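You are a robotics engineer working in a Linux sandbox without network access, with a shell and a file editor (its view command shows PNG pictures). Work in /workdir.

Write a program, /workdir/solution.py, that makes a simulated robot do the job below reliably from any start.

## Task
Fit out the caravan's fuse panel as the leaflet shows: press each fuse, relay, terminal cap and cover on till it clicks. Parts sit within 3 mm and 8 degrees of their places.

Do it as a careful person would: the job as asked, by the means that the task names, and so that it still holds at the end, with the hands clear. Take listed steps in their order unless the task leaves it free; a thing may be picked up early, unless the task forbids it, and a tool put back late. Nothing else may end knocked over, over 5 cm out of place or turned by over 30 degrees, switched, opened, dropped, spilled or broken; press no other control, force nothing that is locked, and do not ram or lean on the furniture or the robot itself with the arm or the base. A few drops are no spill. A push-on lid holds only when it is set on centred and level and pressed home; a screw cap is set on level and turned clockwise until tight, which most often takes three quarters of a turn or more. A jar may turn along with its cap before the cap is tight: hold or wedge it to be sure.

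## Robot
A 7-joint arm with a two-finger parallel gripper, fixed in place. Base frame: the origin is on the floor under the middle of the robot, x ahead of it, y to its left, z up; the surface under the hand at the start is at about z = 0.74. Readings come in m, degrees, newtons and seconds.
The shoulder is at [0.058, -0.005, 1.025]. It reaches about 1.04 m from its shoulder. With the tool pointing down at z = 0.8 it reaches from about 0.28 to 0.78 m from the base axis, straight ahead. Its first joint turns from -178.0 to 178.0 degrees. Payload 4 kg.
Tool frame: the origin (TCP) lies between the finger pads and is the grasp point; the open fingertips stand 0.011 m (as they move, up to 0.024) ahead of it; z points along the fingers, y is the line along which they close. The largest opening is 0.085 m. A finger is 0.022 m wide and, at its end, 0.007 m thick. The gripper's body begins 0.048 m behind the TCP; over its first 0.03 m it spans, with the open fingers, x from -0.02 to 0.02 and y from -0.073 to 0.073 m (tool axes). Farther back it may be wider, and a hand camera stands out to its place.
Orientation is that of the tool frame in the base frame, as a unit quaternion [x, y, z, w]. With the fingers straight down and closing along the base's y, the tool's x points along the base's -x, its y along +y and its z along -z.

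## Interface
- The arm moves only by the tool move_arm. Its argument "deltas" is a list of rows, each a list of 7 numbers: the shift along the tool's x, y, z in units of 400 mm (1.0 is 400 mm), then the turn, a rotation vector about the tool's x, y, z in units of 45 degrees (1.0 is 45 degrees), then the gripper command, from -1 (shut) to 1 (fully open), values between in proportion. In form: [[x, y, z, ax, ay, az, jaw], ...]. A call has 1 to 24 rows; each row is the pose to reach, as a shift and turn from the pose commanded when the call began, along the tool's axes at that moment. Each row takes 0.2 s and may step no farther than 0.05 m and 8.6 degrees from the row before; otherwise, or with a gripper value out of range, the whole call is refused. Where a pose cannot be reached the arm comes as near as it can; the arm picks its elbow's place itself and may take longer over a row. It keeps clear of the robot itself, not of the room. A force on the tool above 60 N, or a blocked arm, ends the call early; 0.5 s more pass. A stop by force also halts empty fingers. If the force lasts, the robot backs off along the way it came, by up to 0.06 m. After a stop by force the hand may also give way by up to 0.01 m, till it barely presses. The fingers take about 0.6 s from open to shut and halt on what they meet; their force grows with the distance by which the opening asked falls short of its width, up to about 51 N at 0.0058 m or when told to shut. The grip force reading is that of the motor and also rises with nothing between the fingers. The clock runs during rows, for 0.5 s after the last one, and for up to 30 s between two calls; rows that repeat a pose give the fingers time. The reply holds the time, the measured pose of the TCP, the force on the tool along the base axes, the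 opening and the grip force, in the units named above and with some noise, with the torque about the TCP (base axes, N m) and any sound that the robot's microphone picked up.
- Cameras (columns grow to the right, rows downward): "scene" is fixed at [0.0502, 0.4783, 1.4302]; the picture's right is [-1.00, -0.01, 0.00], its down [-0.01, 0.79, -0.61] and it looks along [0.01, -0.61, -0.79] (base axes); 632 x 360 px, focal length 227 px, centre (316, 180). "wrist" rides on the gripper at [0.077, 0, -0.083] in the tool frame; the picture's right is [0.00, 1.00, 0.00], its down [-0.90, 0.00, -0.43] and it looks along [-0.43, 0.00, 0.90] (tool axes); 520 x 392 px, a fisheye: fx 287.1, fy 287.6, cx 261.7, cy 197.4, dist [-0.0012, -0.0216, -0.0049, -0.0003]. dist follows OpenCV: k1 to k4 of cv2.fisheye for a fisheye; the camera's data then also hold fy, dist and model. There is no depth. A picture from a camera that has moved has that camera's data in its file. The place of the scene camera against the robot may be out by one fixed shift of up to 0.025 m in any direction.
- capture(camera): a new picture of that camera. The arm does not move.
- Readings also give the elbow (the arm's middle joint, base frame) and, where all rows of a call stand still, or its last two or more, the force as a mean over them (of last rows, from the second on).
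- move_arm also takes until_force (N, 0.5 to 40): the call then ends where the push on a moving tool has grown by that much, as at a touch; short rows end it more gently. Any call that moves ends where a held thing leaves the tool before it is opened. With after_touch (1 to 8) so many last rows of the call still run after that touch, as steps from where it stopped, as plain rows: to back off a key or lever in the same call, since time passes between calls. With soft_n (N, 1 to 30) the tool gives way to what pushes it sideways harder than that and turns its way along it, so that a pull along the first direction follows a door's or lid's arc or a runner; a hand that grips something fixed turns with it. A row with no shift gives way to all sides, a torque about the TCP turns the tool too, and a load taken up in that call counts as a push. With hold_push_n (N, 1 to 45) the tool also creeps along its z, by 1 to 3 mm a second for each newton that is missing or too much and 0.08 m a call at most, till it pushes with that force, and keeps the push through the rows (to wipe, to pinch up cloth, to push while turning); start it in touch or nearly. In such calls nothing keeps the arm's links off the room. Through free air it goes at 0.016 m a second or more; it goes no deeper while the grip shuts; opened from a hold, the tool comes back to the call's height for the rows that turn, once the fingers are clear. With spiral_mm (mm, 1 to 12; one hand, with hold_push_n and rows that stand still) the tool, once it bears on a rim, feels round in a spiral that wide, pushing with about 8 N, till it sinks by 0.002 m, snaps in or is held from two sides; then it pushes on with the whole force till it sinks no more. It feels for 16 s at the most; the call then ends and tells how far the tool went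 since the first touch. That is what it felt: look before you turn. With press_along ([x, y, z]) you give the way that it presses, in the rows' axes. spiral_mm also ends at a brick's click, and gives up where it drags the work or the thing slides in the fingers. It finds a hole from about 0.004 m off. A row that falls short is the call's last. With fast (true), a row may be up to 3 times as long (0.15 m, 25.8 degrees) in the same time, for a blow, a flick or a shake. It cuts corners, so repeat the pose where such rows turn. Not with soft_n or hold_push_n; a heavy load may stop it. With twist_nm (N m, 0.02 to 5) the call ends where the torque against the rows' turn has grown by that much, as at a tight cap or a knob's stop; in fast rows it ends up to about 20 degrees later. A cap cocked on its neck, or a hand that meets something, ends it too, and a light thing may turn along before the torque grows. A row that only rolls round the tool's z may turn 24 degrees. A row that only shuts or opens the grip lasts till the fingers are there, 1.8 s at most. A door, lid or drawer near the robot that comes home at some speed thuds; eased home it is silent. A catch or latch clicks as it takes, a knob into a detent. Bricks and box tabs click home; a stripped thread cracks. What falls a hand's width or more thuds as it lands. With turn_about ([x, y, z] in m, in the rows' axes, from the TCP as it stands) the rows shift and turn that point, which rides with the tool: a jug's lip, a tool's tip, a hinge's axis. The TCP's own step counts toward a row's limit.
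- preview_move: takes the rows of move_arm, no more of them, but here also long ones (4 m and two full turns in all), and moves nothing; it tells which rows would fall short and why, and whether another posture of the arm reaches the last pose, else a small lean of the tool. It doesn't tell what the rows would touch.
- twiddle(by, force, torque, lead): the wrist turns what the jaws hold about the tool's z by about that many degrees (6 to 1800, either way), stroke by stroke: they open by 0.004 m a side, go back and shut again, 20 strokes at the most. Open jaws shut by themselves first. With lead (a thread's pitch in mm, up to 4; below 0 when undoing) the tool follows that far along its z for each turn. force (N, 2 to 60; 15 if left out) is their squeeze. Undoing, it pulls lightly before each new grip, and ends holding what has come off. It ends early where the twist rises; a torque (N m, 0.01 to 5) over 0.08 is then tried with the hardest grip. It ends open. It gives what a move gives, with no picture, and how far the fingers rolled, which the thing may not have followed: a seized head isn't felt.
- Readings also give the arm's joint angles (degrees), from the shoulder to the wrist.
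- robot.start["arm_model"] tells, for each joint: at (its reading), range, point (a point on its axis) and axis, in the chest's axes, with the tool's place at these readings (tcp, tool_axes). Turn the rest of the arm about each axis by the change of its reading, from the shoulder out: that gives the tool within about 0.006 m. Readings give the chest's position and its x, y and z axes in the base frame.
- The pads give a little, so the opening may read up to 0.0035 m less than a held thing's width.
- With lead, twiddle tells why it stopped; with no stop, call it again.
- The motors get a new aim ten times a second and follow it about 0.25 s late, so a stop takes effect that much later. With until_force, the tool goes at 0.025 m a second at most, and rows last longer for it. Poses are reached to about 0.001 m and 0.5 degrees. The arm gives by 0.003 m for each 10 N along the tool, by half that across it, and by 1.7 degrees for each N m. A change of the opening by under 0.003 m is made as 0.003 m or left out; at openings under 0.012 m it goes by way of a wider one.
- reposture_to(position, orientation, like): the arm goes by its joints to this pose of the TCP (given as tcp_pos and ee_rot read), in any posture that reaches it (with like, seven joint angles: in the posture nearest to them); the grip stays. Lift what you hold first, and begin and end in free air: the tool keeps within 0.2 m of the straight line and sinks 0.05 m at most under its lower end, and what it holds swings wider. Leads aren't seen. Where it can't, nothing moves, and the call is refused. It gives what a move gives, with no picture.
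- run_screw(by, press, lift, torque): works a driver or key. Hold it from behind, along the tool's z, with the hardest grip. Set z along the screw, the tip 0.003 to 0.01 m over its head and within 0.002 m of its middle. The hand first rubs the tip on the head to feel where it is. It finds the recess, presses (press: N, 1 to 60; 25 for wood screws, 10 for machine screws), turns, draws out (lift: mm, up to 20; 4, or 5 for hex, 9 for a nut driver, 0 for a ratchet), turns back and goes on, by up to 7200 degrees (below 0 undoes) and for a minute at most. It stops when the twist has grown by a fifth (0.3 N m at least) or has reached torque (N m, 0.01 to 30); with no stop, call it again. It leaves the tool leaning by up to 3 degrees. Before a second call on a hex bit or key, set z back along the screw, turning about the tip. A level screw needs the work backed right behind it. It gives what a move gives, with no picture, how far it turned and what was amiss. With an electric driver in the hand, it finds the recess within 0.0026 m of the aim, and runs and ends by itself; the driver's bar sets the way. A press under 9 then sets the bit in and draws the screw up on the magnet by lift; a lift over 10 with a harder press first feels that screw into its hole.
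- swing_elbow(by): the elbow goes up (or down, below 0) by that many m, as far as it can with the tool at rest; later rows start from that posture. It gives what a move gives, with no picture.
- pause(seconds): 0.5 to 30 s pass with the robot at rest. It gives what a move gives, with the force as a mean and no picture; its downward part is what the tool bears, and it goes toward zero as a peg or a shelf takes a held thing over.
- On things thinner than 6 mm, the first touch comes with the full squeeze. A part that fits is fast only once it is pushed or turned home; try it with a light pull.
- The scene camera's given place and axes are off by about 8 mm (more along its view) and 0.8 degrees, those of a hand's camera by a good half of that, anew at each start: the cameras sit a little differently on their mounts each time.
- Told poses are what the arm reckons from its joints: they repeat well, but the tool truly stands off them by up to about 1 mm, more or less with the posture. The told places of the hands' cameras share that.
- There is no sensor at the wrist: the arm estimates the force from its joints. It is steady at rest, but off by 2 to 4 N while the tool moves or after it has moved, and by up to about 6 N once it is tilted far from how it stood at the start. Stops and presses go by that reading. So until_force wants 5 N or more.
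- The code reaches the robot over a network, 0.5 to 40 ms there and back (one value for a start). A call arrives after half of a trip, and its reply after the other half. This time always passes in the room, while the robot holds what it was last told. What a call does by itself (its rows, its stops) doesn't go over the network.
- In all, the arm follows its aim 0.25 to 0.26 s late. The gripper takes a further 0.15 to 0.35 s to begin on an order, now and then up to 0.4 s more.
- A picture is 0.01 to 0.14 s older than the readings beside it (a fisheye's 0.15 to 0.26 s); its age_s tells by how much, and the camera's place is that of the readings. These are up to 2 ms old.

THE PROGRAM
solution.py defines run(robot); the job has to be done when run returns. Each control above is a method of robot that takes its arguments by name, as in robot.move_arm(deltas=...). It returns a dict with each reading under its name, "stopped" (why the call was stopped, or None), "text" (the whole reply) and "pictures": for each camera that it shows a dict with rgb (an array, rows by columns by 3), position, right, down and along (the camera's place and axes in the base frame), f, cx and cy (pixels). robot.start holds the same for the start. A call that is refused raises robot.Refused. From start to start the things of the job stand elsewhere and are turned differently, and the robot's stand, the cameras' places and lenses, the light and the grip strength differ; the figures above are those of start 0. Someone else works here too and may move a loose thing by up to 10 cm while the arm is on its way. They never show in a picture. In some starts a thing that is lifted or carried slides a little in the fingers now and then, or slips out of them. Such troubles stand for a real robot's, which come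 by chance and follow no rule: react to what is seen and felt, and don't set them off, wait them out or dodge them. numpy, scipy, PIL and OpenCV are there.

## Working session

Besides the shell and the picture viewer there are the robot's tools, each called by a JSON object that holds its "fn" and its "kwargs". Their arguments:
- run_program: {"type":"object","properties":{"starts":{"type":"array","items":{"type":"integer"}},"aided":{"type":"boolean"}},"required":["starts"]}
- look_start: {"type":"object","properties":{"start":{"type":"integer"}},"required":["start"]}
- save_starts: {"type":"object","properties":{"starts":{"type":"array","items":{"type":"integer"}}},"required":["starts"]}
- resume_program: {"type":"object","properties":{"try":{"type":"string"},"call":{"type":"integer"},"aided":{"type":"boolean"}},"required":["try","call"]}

Start 0 reads:
time_s: 0.0
tcp_pos: [0.5409, 0.0541, 0.9962]
ee_rot: [0.0, 1.0, 0.0, 0.0]
wrist_force: [0.0, 0.0, 0.0]
ft_torque: [0.0, 0.0, 0.0]
grip_width: 0.0851
grip_force: 0.1
joint angles: [-24.3, 36.0, -54.0, 80.7, 29.1, 77.9, 149.6]
elbow: [0.2779, -0.1071, 1.368]
chest position: [-0.0, -0.0, 1.0248]
chest axes: [[1.0, 0.0004, 0.0], [-0.0004, 1.0, 0.0], [0.0, 0.0, 1.0]]
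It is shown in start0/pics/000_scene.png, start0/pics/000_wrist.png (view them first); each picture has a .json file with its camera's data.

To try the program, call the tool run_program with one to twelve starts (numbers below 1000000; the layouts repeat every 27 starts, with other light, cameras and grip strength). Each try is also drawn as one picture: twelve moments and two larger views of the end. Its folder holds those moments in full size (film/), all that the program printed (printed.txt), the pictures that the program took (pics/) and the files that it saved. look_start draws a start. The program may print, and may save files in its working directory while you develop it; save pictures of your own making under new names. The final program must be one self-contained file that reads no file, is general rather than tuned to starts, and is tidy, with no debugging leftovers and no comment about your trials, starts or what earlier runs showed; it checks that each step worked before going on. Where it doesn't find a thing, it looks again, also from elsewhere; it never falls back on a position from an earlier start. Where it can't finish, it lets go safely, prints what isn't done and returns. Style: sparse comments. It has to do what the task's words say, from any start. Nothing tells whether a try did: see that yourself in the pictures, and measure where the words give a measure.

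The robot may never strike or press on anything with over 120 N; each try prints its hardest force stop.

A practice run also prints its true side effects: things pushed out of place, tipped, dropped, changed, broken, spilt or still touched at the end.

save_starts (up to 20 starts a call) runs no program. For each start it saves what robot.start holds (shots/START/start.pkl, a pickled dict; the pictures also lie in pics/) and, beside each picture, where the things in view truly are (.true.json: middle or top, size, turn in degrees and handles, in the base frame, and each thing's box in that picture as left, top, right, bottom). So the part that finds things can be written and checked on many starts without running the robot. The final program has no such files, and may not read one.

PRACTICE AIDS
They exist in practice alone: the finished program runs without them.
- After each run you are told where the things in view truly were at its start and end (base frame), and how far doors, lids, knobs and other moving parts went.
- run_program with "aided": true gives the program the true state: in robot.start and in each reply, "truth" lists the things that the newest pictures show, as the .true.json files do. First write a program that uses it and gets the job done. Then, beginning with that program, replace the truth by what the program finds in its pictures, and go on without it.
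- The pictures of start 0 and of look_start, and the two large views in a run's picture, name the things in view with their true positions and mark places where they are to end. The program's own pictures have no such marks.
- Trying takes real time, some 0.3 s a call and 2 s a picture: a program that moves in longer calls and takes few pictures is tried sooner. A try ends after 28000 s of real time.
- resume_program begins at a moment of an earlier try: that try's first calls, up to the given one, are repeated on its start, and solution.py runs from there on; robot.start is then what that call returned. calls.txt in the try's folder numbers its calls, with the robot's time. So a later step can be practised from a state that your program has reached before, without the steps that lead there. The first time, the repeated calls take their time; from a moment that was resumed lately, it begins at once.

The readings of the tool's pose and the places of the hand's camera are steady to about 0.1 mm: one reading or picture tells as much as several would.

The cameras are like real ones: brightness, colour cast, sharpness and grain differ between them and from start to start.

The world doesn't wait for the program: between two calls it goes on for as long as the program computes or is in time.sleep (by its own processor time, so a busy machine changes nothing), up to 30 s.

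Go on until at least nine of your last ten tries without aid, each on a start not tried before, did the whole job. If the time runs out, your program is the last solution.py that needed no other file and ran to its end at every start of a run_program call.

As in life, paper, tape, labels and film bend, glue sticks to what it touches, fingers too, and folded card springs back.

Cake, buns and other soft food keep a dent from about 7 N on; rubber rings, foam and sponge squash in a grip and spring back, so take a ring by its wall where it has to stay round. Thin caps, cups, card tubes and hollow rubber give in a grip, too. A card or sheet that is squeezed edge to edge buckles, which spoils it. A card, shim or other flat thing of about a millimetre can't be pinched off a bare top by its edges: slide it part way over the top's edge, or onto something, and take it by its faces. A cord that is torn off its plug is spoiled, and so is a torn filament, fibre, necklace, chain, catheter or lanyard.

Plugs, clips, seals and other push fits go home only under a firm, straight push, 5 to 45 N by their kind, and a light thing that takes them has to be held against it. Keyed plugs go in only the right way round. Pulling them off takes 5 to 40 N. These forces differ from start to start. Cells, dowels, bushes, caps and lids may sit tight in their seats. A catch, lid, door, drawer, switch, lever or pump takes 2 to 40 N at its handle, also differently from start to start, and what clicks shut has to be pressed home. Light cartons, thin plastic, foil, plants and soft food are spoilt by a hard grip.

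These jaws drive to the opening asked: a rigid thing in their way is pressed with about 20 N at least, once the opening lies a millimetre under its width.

```bash
cd /workdir; ls -laR . | head -50; cat start0/pics/*.json; nproc; free -g; python3 -V; pip list 2>/dev/null
```

```text
.:
total 16
drwxr-xr-x  4 agent agent 4096 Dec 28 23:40 .
drwxr-xr-x 22 root  root  4096 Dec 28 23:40 ..
drwxr-xr-x  2 agent agent 4096 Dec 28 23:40 pics
drwxr-xr-x  3 agent agent 4096 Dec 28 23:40 start0

./pics:
total 8
drwxr-xr-x 2 agent agent 4096 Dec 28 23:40 .
drwxr-xr-x 4 agent agent 4096 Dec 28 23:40 ..

./start0:
total 12
drwxr-xr-x 3 agent agent 4096 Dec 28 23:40 .
drwxr-xr-x 4 agent agent 4096 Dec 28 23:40 ..
drwxr-xr-x 2 agent agent 4096 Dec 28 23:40 pics

./start0/pics:
total 696
drwxr-xr-x 2 agent agent   4096 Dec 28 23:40 .
drwxr-xr-x 3 agent agent   4096 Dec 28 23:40 ..
-rw-r--r-- 1 agent agent    199 Jan  1  1970 000_scene.json
-rw-r--r-- 1 agent agent 389037 Jan  1  1970 000_scene.png
-rw-r--r-- 1 agent agent    271 Jan  1  1970 000_wrist.json
-rw-r--r-- 1 agent agent 303749 Jan  1  1970 000_wrist.png
{"position": [0.0502, 0.4783, 1.4302], "right": [-0.9999, -0.0106, 0.0], "down": [-0.0084, 0.7897, -0.6135], "along": [0.0065, -0.6134, -0.7897], "f": 227.3, "cx": 316.0, "cy": 180.0, "age_s": 0.065}{"position": [0.4641, 0.0538, 1.0799], "right": [-0.0013, 1.0, 0.0], "down": [0.9026, 0.0012, 0.4305], "along": [0.4305, 0.0007, -0.9026], "f": 287.1, "cx": 261.7, "cy": 197.4, "fy": 287.6, "dist": [-0.0012, -0.0216, -0.0049, -0.0003], "model": "fisheye", "age_s": 0.262}2
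               total        used        free      shared  buff/cache   available
Mem:               3           0           3           0           0           3
Swap:              0           0           0
Python 3.13.15
```

View /workdir/start0/pics/000_scene.png

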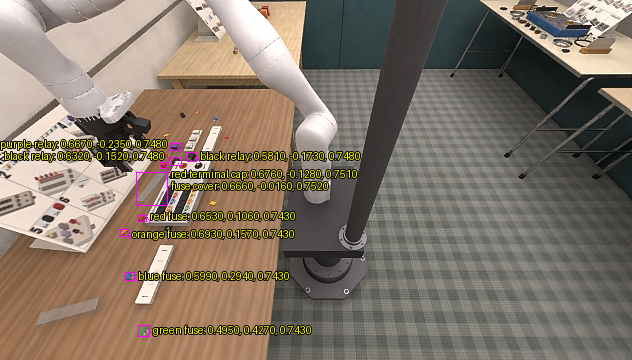

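View /workdir/start0/pics/000_wrist.png

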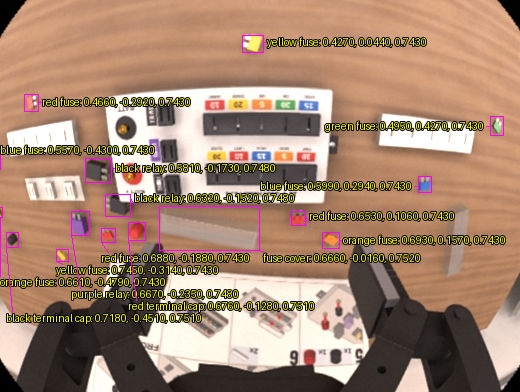

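{"fn": "save_starts", "kwargs": {"starts": [0,1,2,3,4,5,6,7,8,9,10,11,12,13,14,15,16,17,18,19]}}

```text
shots/0: start.pkl, pics/000_scene.true.json, pics/000_wrist.true.json
shots/1: start.pkl, pics/000_scene.true.json, pics/000_wrist.true.json
shots/2: start.pkl, pics/000_scene.true.json, pics/000_wrist.true.json
shots/3: start.pkl, pics/000_scene.true.json, pics/000_wrist.true.json
shots/4: start.pkl, pics/000_scene.true.json, pics/000_wrist.true.json
shots/5: start.pkl, pics/000_scene.true.json, pics/000_wrist.true.json
shots/6: start.pkl, pics/000_scene.true.json, pics/000_wrist.true.json
shots/7: start.pkl, pics/000_scene.true.json, pics/000_wrist.true.json
shots/8: start.pkl, pics/000_scene.true.json, pics/000_wrist.true.json
shots/9: start.pkl, pics/000_scene.true.json, pics/000_wrist.true.json
shots/10: start.pkl, pics/000_scene.true.json, pics/000_wrist.true.json
shots/11: start.pkl, pics/000_scene.true.json, pics/000_wrist.true.json
shots/12: start.pkl, pics/000_scene.true.json, pics/000_wrist.true.json
shots/13: start.pkl, pics/000_scene.true.json, pics/000_wrist.true.json
shots/14: start.pkl, pics/000_scene.true.json, pics/000_wrist.true.json
shots/15: start.pkl, pics/000_scene.true.json, pics/000_wrist.true.json
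shots/16: start.pkl, pics/000_scene.true.json, pics/000_wrist.true.json
shots/17: start.pkl, pics/000_scene.true.json, pics/000_wrist.true.json
shots/18: start.pkl, pics/000_scene.true.json, pics/000_wrist.true.json
shots/19: start.pkl, pics/000_scene.true.json, pics/000_wrist.true.json
```

{"fn": "look_start", "kwargs": {"start": 1}}

```text
time_s: 0.0
tcp_pos: [0.5277, -0.1295, 1.0242]
ee_rot: [0.0, 1.0, 0.0, 0.0]
wrist_force: [0.0, 0.0, 0.0]
ft_torque: [0.0, 0.0, 0.0]
grip_width: 0.0853
grip_force: 0.0
joint angles: [8.7, 28.0, 39.6, 79.0, -17.7, 79.2, -149.1]
elbow: [0.26, 0.0241, 1.3941]
chest position: [-0.0, -0.0, 1.0247]
chest axes: [[1.0, -0.0002, 0.0], [0.0002, 1.0, 0.0], [0.0, 0.0, 1.0]]
pictures: runs/002_start1/pics/000_scene.png, runs/002_start1/pics/000_wrist.png
```

```bash
cd /workdir; ls -R shots/0 runs; cat shots/0/pics/000_wrist.true.json; echo; cat shots/0/pics/000_scene.true.json; python3 -c "
import pickle
d=pickle.load(open('shots/0/start.pkl','rb'))
for k,v in d.items():
    if k!='pictures': print(k,':',v)
print({k:{a:(b if a!='rgb' else b.shape) for a,b in v.items()} for k,v in d['pictures'].items()})
import cv2,scipy,numpy;print(cv2.__version__,scipy.__version__,numpy.__version__)
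"
```

```text
runs:
002_start1

runs/002_start1:
pics

runs/002_start1/pics:
000_scene.json
000_scene.png
000_wrist.json
000_wrist.png

shots/0:
pics
start.pkl

shots/0/pics:
000_scene.json
000_scene.png
000_scene.true.json
000_wrist.json
000_wrist.png
000_wrist.true.json
{"time_s": 0.0, "things": [{"name": "red fuse", "centre": [0.688, -0.188, 0.743], "size": [0.006, 0.019, 0.019], "yaw": -164.0, "tilt": 87, "foot_top_z": [0.739, 0.746], "box": [101, 228, 115, 242]}, {"name": "orange fuse", "centre": [0.693, 0.157, 0.743], "size": [0.006, 0.019, 0.019], "yaw": -31.0, "tilt": 87, "foot_top_z": [0.739, 0.746], "box": [322, 232, 339, 248]}, {"name": "blue fuse", "centre": [0.599, 0.294, 0.743], "size": [0.006, 0.019, 0.019], "yaw": -170.0, "tilt": 87, "foot_top_z": [0.739, 0.746], "box": [418, 176, 431, 192]}, {"name": "red fuse", "centre": [0.653, 0.106, 0.743], "size": [0.006, 0.019, 0.019], "yaw": -177.0, "tilt": 87, "foot_top_z": [0.739, 0.746], "box": [291, 211, 305, 225]}, {"name": "yellow fuse", "centre": [0.745, -0.314, 0.743], "size": [0.006, 0.019, 0.019], "yaw": -52.0, "tilt": 87, "foot_top_z": [0.739, 0.746], "box": [56, 249, 68, 261]}, {"name": "blue fuse", "centre": [0.557, -0.43, 0.743], "size": [0.006, 0.019, 0.019], "yaw": 55.0, "tilt": 87, "foot_top_z": [0.739, 0.746], "box": [-7, 155, 0, 169]}, {"name": "green fuse", "centre": [0.495, 0.427, 0.743], "size": [0.006, 0.019, 0.019], "yaw": 151.0, "tilt": 87, "foot_top_z": [0.739, 0.746], "box": [490, 116, 503, 135]}, {"name": "orange fuse", "centre": [0.661, -0.479, 0.743], "size": [0.006, 0.019, 0.019], "yaw": -16.0, "tilt": 87, "foot_top_z": [0.739, 0.746], "box": [-6, 207, 2, 217]}, {"name": "yellow fuse", "centre": [0.427, 0.044, 0.743], "size": [0.006, 0.019, 0.019], "yaw": -107.0, "tilt": 87, "foot_top_z":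 [0.739, 0.746], "box": [242, 35, 263, 52]}, {"name": "red fuse", "centre": [0.466, -0.292, 0.743], "size": [0.006, 0.019, 0.019], "yaw": 98.0, "tilt": 87, "foot_top_z": [0.739, 0.746], "box": [24, 94, 38, 111]}, {"name": "black relay", "centre": [0.581, -0.173, 0.748], "size": [0.016, 0.023, 0.035], "yaw": 75.0, "tilt": 90, "foot_top_z": [0.74, 0.756], "box": [85, 158, 111, 182]}, {"name": "purple relay", "centre": [0.667, -0.235, 0.748], "size": [0.016, 0.023, 0.035], "yaw": 174.0, "tilt": 90, "foot_top_z": [0.74, 0.756], "box": [71, 211, 89, 235]}, {"name": "black relay", "centre": [0.632, -0.152, 0.748], "size": [0.016, 0.023, 0.035], "yaw": -103.0, "tilt": 90, "foot_top_z": [0.74, 0.756], "box": [105, 194, 130, 216]}, {"name": "red terminal cap", "centre": [0.676, -0.128, 0.751], "size": [0.019, 0.019, 0.021], "yaw": 165.0, "tilt": 0, "foot_top_z": [0.74, 0.761], "box": [128, 222, 145, 240]}, {"name": "black terminal cap", "centre": [0.718, -0.451, 0.751], "size": [0.019, 0.019, 0.021], "yaw": 107.0, "tilt": 0, "foot_top_z": [0.74, 0.761], "box": [6, 232, 18, 247]}, {"name": "fuse cover", "centre": [0.666, -0.016, 0.752], "size": [0.136, 0.031, 0.025], "yaw": 78.0, "tilt": 0, "foot_top_z": [0.74, 0.765], "box": [159, 206, 259, 250]}]}
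{"time_s": 0.0, "things": [{"name": "red fuse", "centre": [0.688, -0.188, 0.743], "size": [0.006, 0.019, 0.019], "yaw": -164.0, "tilt": 87, "foot_top_z": [0.739, 0.746]}, {"name": "orange fuse", "centre": [0.693, 0.157, 0.743], "size": [0.006, 0.019, 0.019], "yaw": -31.0, "tilt": 87, "foot_top_z": [0.739, 0.746], "box": [120, 229, 128, 236]}, {"name": "blue fuse", "centre": [0.599, 0.294, 0.743], "size": [0.006, 0.019, 0.019], "yaw": -170.0, "tilt": 87, "foot_top_z": [0.739, 0.746], "box": [125, 272, 134, 280]}, {"name": "red fuse", "centre": [0.653, 0.106, 0.743], "size": [0.006, 0.019, 0.019], "yaw": -177.0, "tilt": 87, "foot_top_z": [0.739, 0.746], "box": [138, 215, 146, 221]}, {"name": "yellow fuse", "centre": [0.745, -0.314, 0.743], "size": [0.006, 0.019, 0.019], "yaw": -52.0, "tilt": 87, "foot_top_z": [0.739, 0.746]}, {"name": "blue fuse", "centre": [0.557, -0.43, 0.743], "size": [0.006, 0.019, 0.019], "yaw": 55.0, "tilt": 87, "foot_top_z": [0.739, 0.746]}, {"name": "green fuse", "centre": [0.495, 0.427, 0.743], "size": [0.006, 0.019, 0.019], "yaw": 151.0, "tilt": 87, "foot_top_z": [0.739, 0.746], "box": [138, 325, 149, 336]}, {"name": "orange fuse", "centre": [0.661, -0.479, 0.743], "size": [0.006, 0.019, 0.019], "yaw": -16.0, "tilt": 87, "foot_top_z": [0.739, 0.746]}, {"name": "yellow fuse", "centre": [0.427, 0.044, 0.743], "size": [0.006, 0.019, 0.019], "yaw": -107.0, "tilt": 87, "foot_top_z": [0.739, 0.746]}, {"name": "red fuse", "centre": [0.466, -0.292, 0.743], "size": [0.006, 0.019, 0.019], "yaw": 98.0, "tilt": 87, "foot_top_z": [0.739, 0.746]}, {"name": "black relay", "centre": [0.581, -0.173, 0.748], "size": [0.016, 0.023, 0.035], "yaw": 75.0, "tilt": 90, "foot_top_z": [0.74, 0.756], "box": [187, 152, 196, 161]}, {"name": "purple relay", "centre": [0.667,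 -0.235, 0.748], "size": [0.016, 0.023, 0.035], "yaw": 174.0, "tilt": 90, "foot_top_z": [0.74, 0.756], "box": [170, 143, 181, 150]}, {"name": "black relay", "centre": [0.632, -0.152, 0.748], "size": [0.016, 0.023, 0.035], "yaw": -103.0, "tilt": 90, "foot_top_z": [0.74, 0.756], "box": [171, 157, 181, 165]}, {"name": "red terminal cap", "centre": [0.676, -0.128, 0.751], "size": [0.019, 0.019, 0.021], "yaw": 165.0, "tilt": 0, "foot_top_z": [0.74, 0.761], "box": [160, 162, 167, 168]}, {"name": "black terminal cap", "centre": [0.718, -0.451, 0.751], "size": [0.019, 0.019, 0.021], "yaw": 107.0, "tilt": 0, "foot_top_z": [0.74, 0.761]}, {"name": "fuse cover", "centre": [0.666, -0.016, 0.752], "size": [0.136, 0.031, 0.025], "yaw": 78.0, "tilt": 0, "foot_top_z": [0.74, 0.765], "box": [136, 172, 167, 205]}]}stopped : None
text : time_s: 0.0
tcp_pos: [0.5409, 0.0541, 0.9962]
ee_rot: [0.0, 1.0, 0.0, 0.0]
wrist_force: [0.0, 0.0, 0.0]
ft_torque: [0.0, 0.0, 0.0]
grip_width: 0.0851
grip_force: 0.1
joint angles: [-24.3, 36.0, -54.0, 80.7, 29.1, 77.9, 149.6]
elbow: [0.2779, -0.1071, 1.368]
chest position: [-0.0, -0.0, 1.0248]
chest axes: [[1.0, 0.0004, 0.0], [-0.0004, 1.0, 0.0], [0.0, 0.0, 1.0]]
time_s : 0.0
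tcp_pos : [0.5409, 0.0541, 0.9962]
ee_rot : [0.0, 1.0, 0.0, 0.0]
wrist_force : [0.0, 0.0, 0.0]
ft_torque : [0.0, 0.0, 0.0]
grip_width : 0.0851
grip_force : 0.1
joint angles : [-24.3, 36.0, -54.0, 80.7, 29.1, 77.9, 149.6]
elbow : [0.2779, -0.1071, 1.368]
chest position : [-0.0, -0.0, 1.0248]
chest axes : [[1.0, 0.0004, 0.0], [-0.0004, 1.0, 0.0], [0.0, 0.0, 1.0]]
arm_model : {'at': [-24.29, 35.96, -53.98, 80.67, 29.06, 77.9, 149.57], 'range': [[-175.0, 175.0], [-126.0, 126.0], [-175.0, 175.0], [2.0, 145.0], [-175.0, 175.0], [-117.0, 117.0], [-175.0, 175.0]], 'point': [[0.06, 0.0, -0.1284], [0.0578, -0.0049, 0.0], [0.1678, -0.0615, 0.1703], [0.2781, -0.1072, 0.3436], [0.4516, 0.0011, 0.303], [0.5408, 0.0537, 0.2808], [0.5408, 0.0538, 0.1133]], 'axis': [[0.0, 0.0, 1.0], [0.4114, 0.9115, 0.0], [-0.5352, 0.2416, -0.8095], [-0.3548, 0.8054, 0.4749], [-0.8433, -0.495, 0.2095], [-0.5063, 0.8624, -0.0001], [-0.0002, 0.0, 1.0]], 'slides': [False, False, False, False, False, False, False], 'tcp': [0.5408, 0.0538, -0.0287], 'tool_axes': [[-1.0, 0.0003, -0.0002], [0.0003, 1.0, 0.0], [0.0002, 0.0, -1.0]]}
{'scene': {'position': array([0.0502, 0.4783, 1.4302]), 'right': array([-0.9999, -0.0106,  0.    ]), 'down': array([-0.0084,  0.7897, -0.6135]), 'along': array([ 0.0065, -0.6134, -0.7897]), 'f': 227.3, 'cx': 316.0, 'cy': 180.0, 'age_s': 0.065, 'rgb': (360, 632, 3)}, 'wrist': {'position': array([0.4641, 0.0538, 1.0799]), 'right': array([-0.0013,  1.    ,  0.    ]), 'down': array([0.9026, 0.0012, 0.4305]), 'along': array([ 4.305e-01,  7.000e-04, -9.026e-01]), 'f': 287.1, 'cx': 261.7, 'cy': 197.4, 'fy': 287.6, 'dist': array([-0.0012, -0.0216, -0.0049, -0.0003]), 'model': 'fisheye', 'age_s': 0.262, 'rgb': (392, 520, 3)}}
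4.12.0 1.16.1 2.3.5
```

View /workdir/runs/002_start1/pics/000_wrist.png

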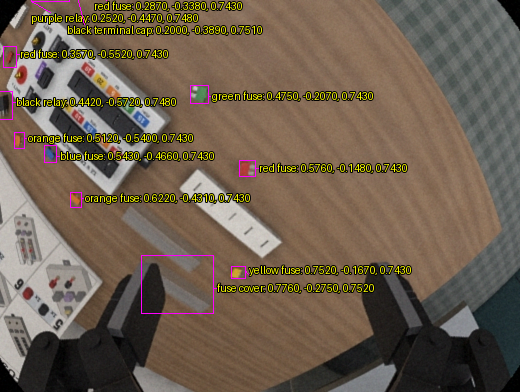

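View /workdir/runs/002_start1/pics/000_scene.png

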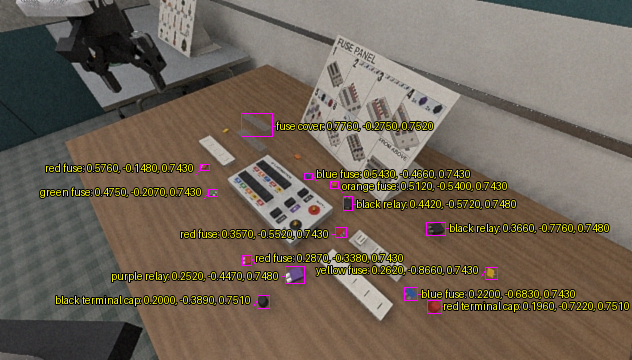

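```bash
cd /workdir; mkdir -p v; python3 -c "
import pickle,cv2,numpy as np
for name,cam,n in (('s','scene',2),('w','wrist',3)):
  for g in range(0,20,n*3):
    ims=[]
    for i in range(g,min(g+n*3,20)):
        d=pickle.load(open(f'shots/{i}/start.pkl','rb'))
        im=d['pictures'][cam]['rgb'][...,::-1].copy()
        cv2.putText(im,str(i),(5,20),0,0.7,(0,255,0),2)
        ims.append(im)
    while len(ims)<n*3: ims.append(ims[0]*0)
    cv2.imwrite(f'v/{name}{g}.png',np.vstack([np.hstack(ims[r*n:r*n+n]) for r in range(3)]))
for i in range(20):
    d=pickle.load(open(f'shots/{i}/start.pkl','rb'))
    print(i,d['tcp_pos'],d['ee_rot'],d['joint angles'],d['pictures']['scene']['position'],d['pictures']['scene']['f'],d['pictures']['wrist']['f'],d['chest position'])
"
```

```text
0 [0.5409, 0.0541, 0.9962] [0.0, 1.0, 0.0, 0.0] [-24.3, 36.0, -54.0, 80.7, 29.1, 77.9, 149.6] [0.0502 0.4783 1.4302] 227.3 287.1 [-0.0, -0.0, 1.0248]
1 [0.5277, -0.1295, 1.0242] [0.0, 1.0, 0.0, 0.0] [8.7, 28.0, 39.6, 79.0, -17.7, 79.2, -149.1] [ 0.0736 -0.4995  1.2717] 242.9 287.1 [-0.0, -0.0, 1.0247]
2 [0.4195, -0.271, 1.0078] [0.0, 1.0, 0.001, 0.0] [-23.9, 21.5, 19.1, 87.8, -7.3, 72.0, -136.0] [0.2335 0.4744 1.4377] 299.2 287.1 [-0.0, -0.0002, 1.0248]
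3 [0.4573, 0.0472, 1.0655] [0.0, 1.0, 0.0, 0.0] [-36.3, 23.0, -62.6, 87.1, 20.5, 82.4, 152.7] [ 0.0564 -0.6245  1.4344] 241.9 287.1 [-0.0, 0.0, 1.0248]
4 [0.3708, 0.2365, 1.1027] [-0.001, 1.0, 0.001, 0.001] [19.5, 11.9, -22.2, 83.6, 4.5, 85.3, 138.4] [ 0.223  -0.6211  1.2779] 256.5 287.1 [-0.0002, -0.0, 1.0247]
5 [0.1577, -0.439, 1.0086] [0.0, 1.0, 0.0, 0.0] [-77.0, 21.1, 0.9, 87.4, -0.3, 71.6, -102.1] [0.2092 0.4713 1.4404] 242.4 287.1 [0.0001, 0.0001, 1.0248]
6 [0.4508, 0.0876, 1.0755] [0.0, 1.0, 0.0, 0.002] [-31.4, 23.4, -65.0, 85.6, 21.3, 84.3, 146.2] [0.0765 0.4902 1.4368] 260.4 287.1 [0.0001, -0.0, 1.0248]
7 [0.463, -0.0354, 1.0523] [0.0, 1.0, 0.001, 0.0] [122.3, -43.8, 82.2, 91.3, 43.4, 94.4, 141.1] [0.218  0.6221 1.2764] 275.6 287.1 [0.0002, 0.0001, 1.0248]
8 [0.5423, 0.0357, 1.0134] [0.001, 1.0, 0.0, 0.0] [-25.9, 34.7, -53.1, 78.5, 27.5, 80.1, 153.1] [ 0.2342 -0.4949  1.4261] 257.2 287.1 [-0.0, 0.0001, 1.0249]
9 [0.3693, 0.2737, 1.0437] [-0.001, 1.0, 0.0, 0.0] [33.8, 15.4, -9.8, 89.2, 2.7, 75.7, 136.1] [ 0.2433 -0.6285  1.4422] 227.8 287.1 [0.0, -0.0001, 1.0249]
10 [0.4601, -0.0095, 1.0801] [0.0, 1.0, 0.0, 0.001] [125.9, -43.1, 79.1, 87.9, 42.8, 98.9, 137.4] [ 0.2373 -0.4809  1.2737] 226.4 287.1 [0.0001, 0.0002, 1.0248]
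11 [0.3192, -0.3304, 1.0514] [0.0, 1.0, 0.0, 0.0] [-51.7, 15.6, 0.4, 87.1, -0.1, 77.3, -127.8] [0.043  0.6238 1.4355] 193.8 287.1 [0.0, -0.0002, 1.0248]
12 [0.4895, -0.215, 1.0126] [-0.002, 1.0, -0.001, 0.0] [-3.4, 27.3, 37.2, 81.7, -16.5, 76.5, -138.5] [ 0.2264 -0.6242  1.2747] 299.2 287.1 [0.0, 0.0002, 1.0249]
13 [0.5291, -0.0944, 1.0508] [0.0, 1.0, 0.0, 0.0] [8.8, 25.1, 32.5, 76.5, -13.3, 82.2, -156.9] [0.241  0.4936 1.4303] 287.8 287.1 [0.0001, -0.0, 1.0248]
14 [0.3263, 0.3238, 1.0545] [0.0, 1.0, 0.0, 0.0] [48.6, 15.5, -2.4, 86.7, 0.6, 77.8, 129.0] [ 0.2319 -0.4786  1.4325] 276.7 287.1 [0.0001, -0.0002, 1.0248]
15 [0.5431, 0.0181, 0.9992] [0.0, 1.0, 0.0, 0.0] [-28.0, 35.2, -52.5, 80.4, 27.9, 77.9, 154.8] [ 0.0729 -0.4875  1.2742] 214.6 287.1 [0.0, 0.0001, 1.0249]
16 [0.2629, -0.3771, 1.0573] [0.0, 1.0, 0.0, 0.0] [-61.5, 16.5, 0.5, 84.8, -0.1, 78.7, -118.0] [ 0.3886 -0.638   1.4268] 234.2 287.1 [0.0001, -0.0001, 1.0248]
17 [0.4919, 0.1582, 1.0413] [-0.001, 1.0, 0.0, 0.0] [-5.8, 26.5, -40.8, 79.8, 17.1, 80.0, 145.1] [0.0659 0.6282 1.2752] 277.2 287.1 [0.0001, -0.0001, 1.0249]
18 [0.4351, 0.2834, 1.0835] [0.0, 1.0, 0.0, 0.001] [31.0, 22.3, -9.4, 72.0, 3.6, 85.9, 140.1] [0.2329 0.4791 1.2727] 251.5 287.1 [-0.0001, -0.0, 1.025]
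19 [0.4345, -0.2822, 0.9976] [0.0, 1.0, 0.0, 0.0] [-25.9, 24.2, 16.9, 85.4, -7.2, 71.4, -136.3] [0.0642 0.6232 1.2798] 294.0 287.1 [-0.0001, -0.0001, 1.0247]
```

{"fn": "save_starts", "kwargs": {"starts": [20,21,22,23,24,25,26,27,28]}}

```text
shots/20: start.pkl, pics/000_scene.true.json, pics/000_wrist.true.json
shots/21: start.pkl, pics/000_scene.true.json, pics/000_wrist.true.json
shots/22: start.pkl, pics/000_scene.true.json, pics/000_wrist.true.json
shots/23: start.pkl, pics/000_scene.true.json, pics/000_wrist.true.json
shots/24: start.pkl, pics/000_scene.true.json, pics/000_wrist.true.json
shots/25: start.pkl, pics/000_scene.true.json, pics/000_wrist.true.json
shots/26: start.pkl, pics/000_scene.true.json, pics/000_wrist.true.json
shots/27: start.pkl, pics/000_scene.true.json, pics/000_wrist.true.json
shots/28: start.pkl, pics/000_scene.true.json, pics/000_wrist.true.json
```

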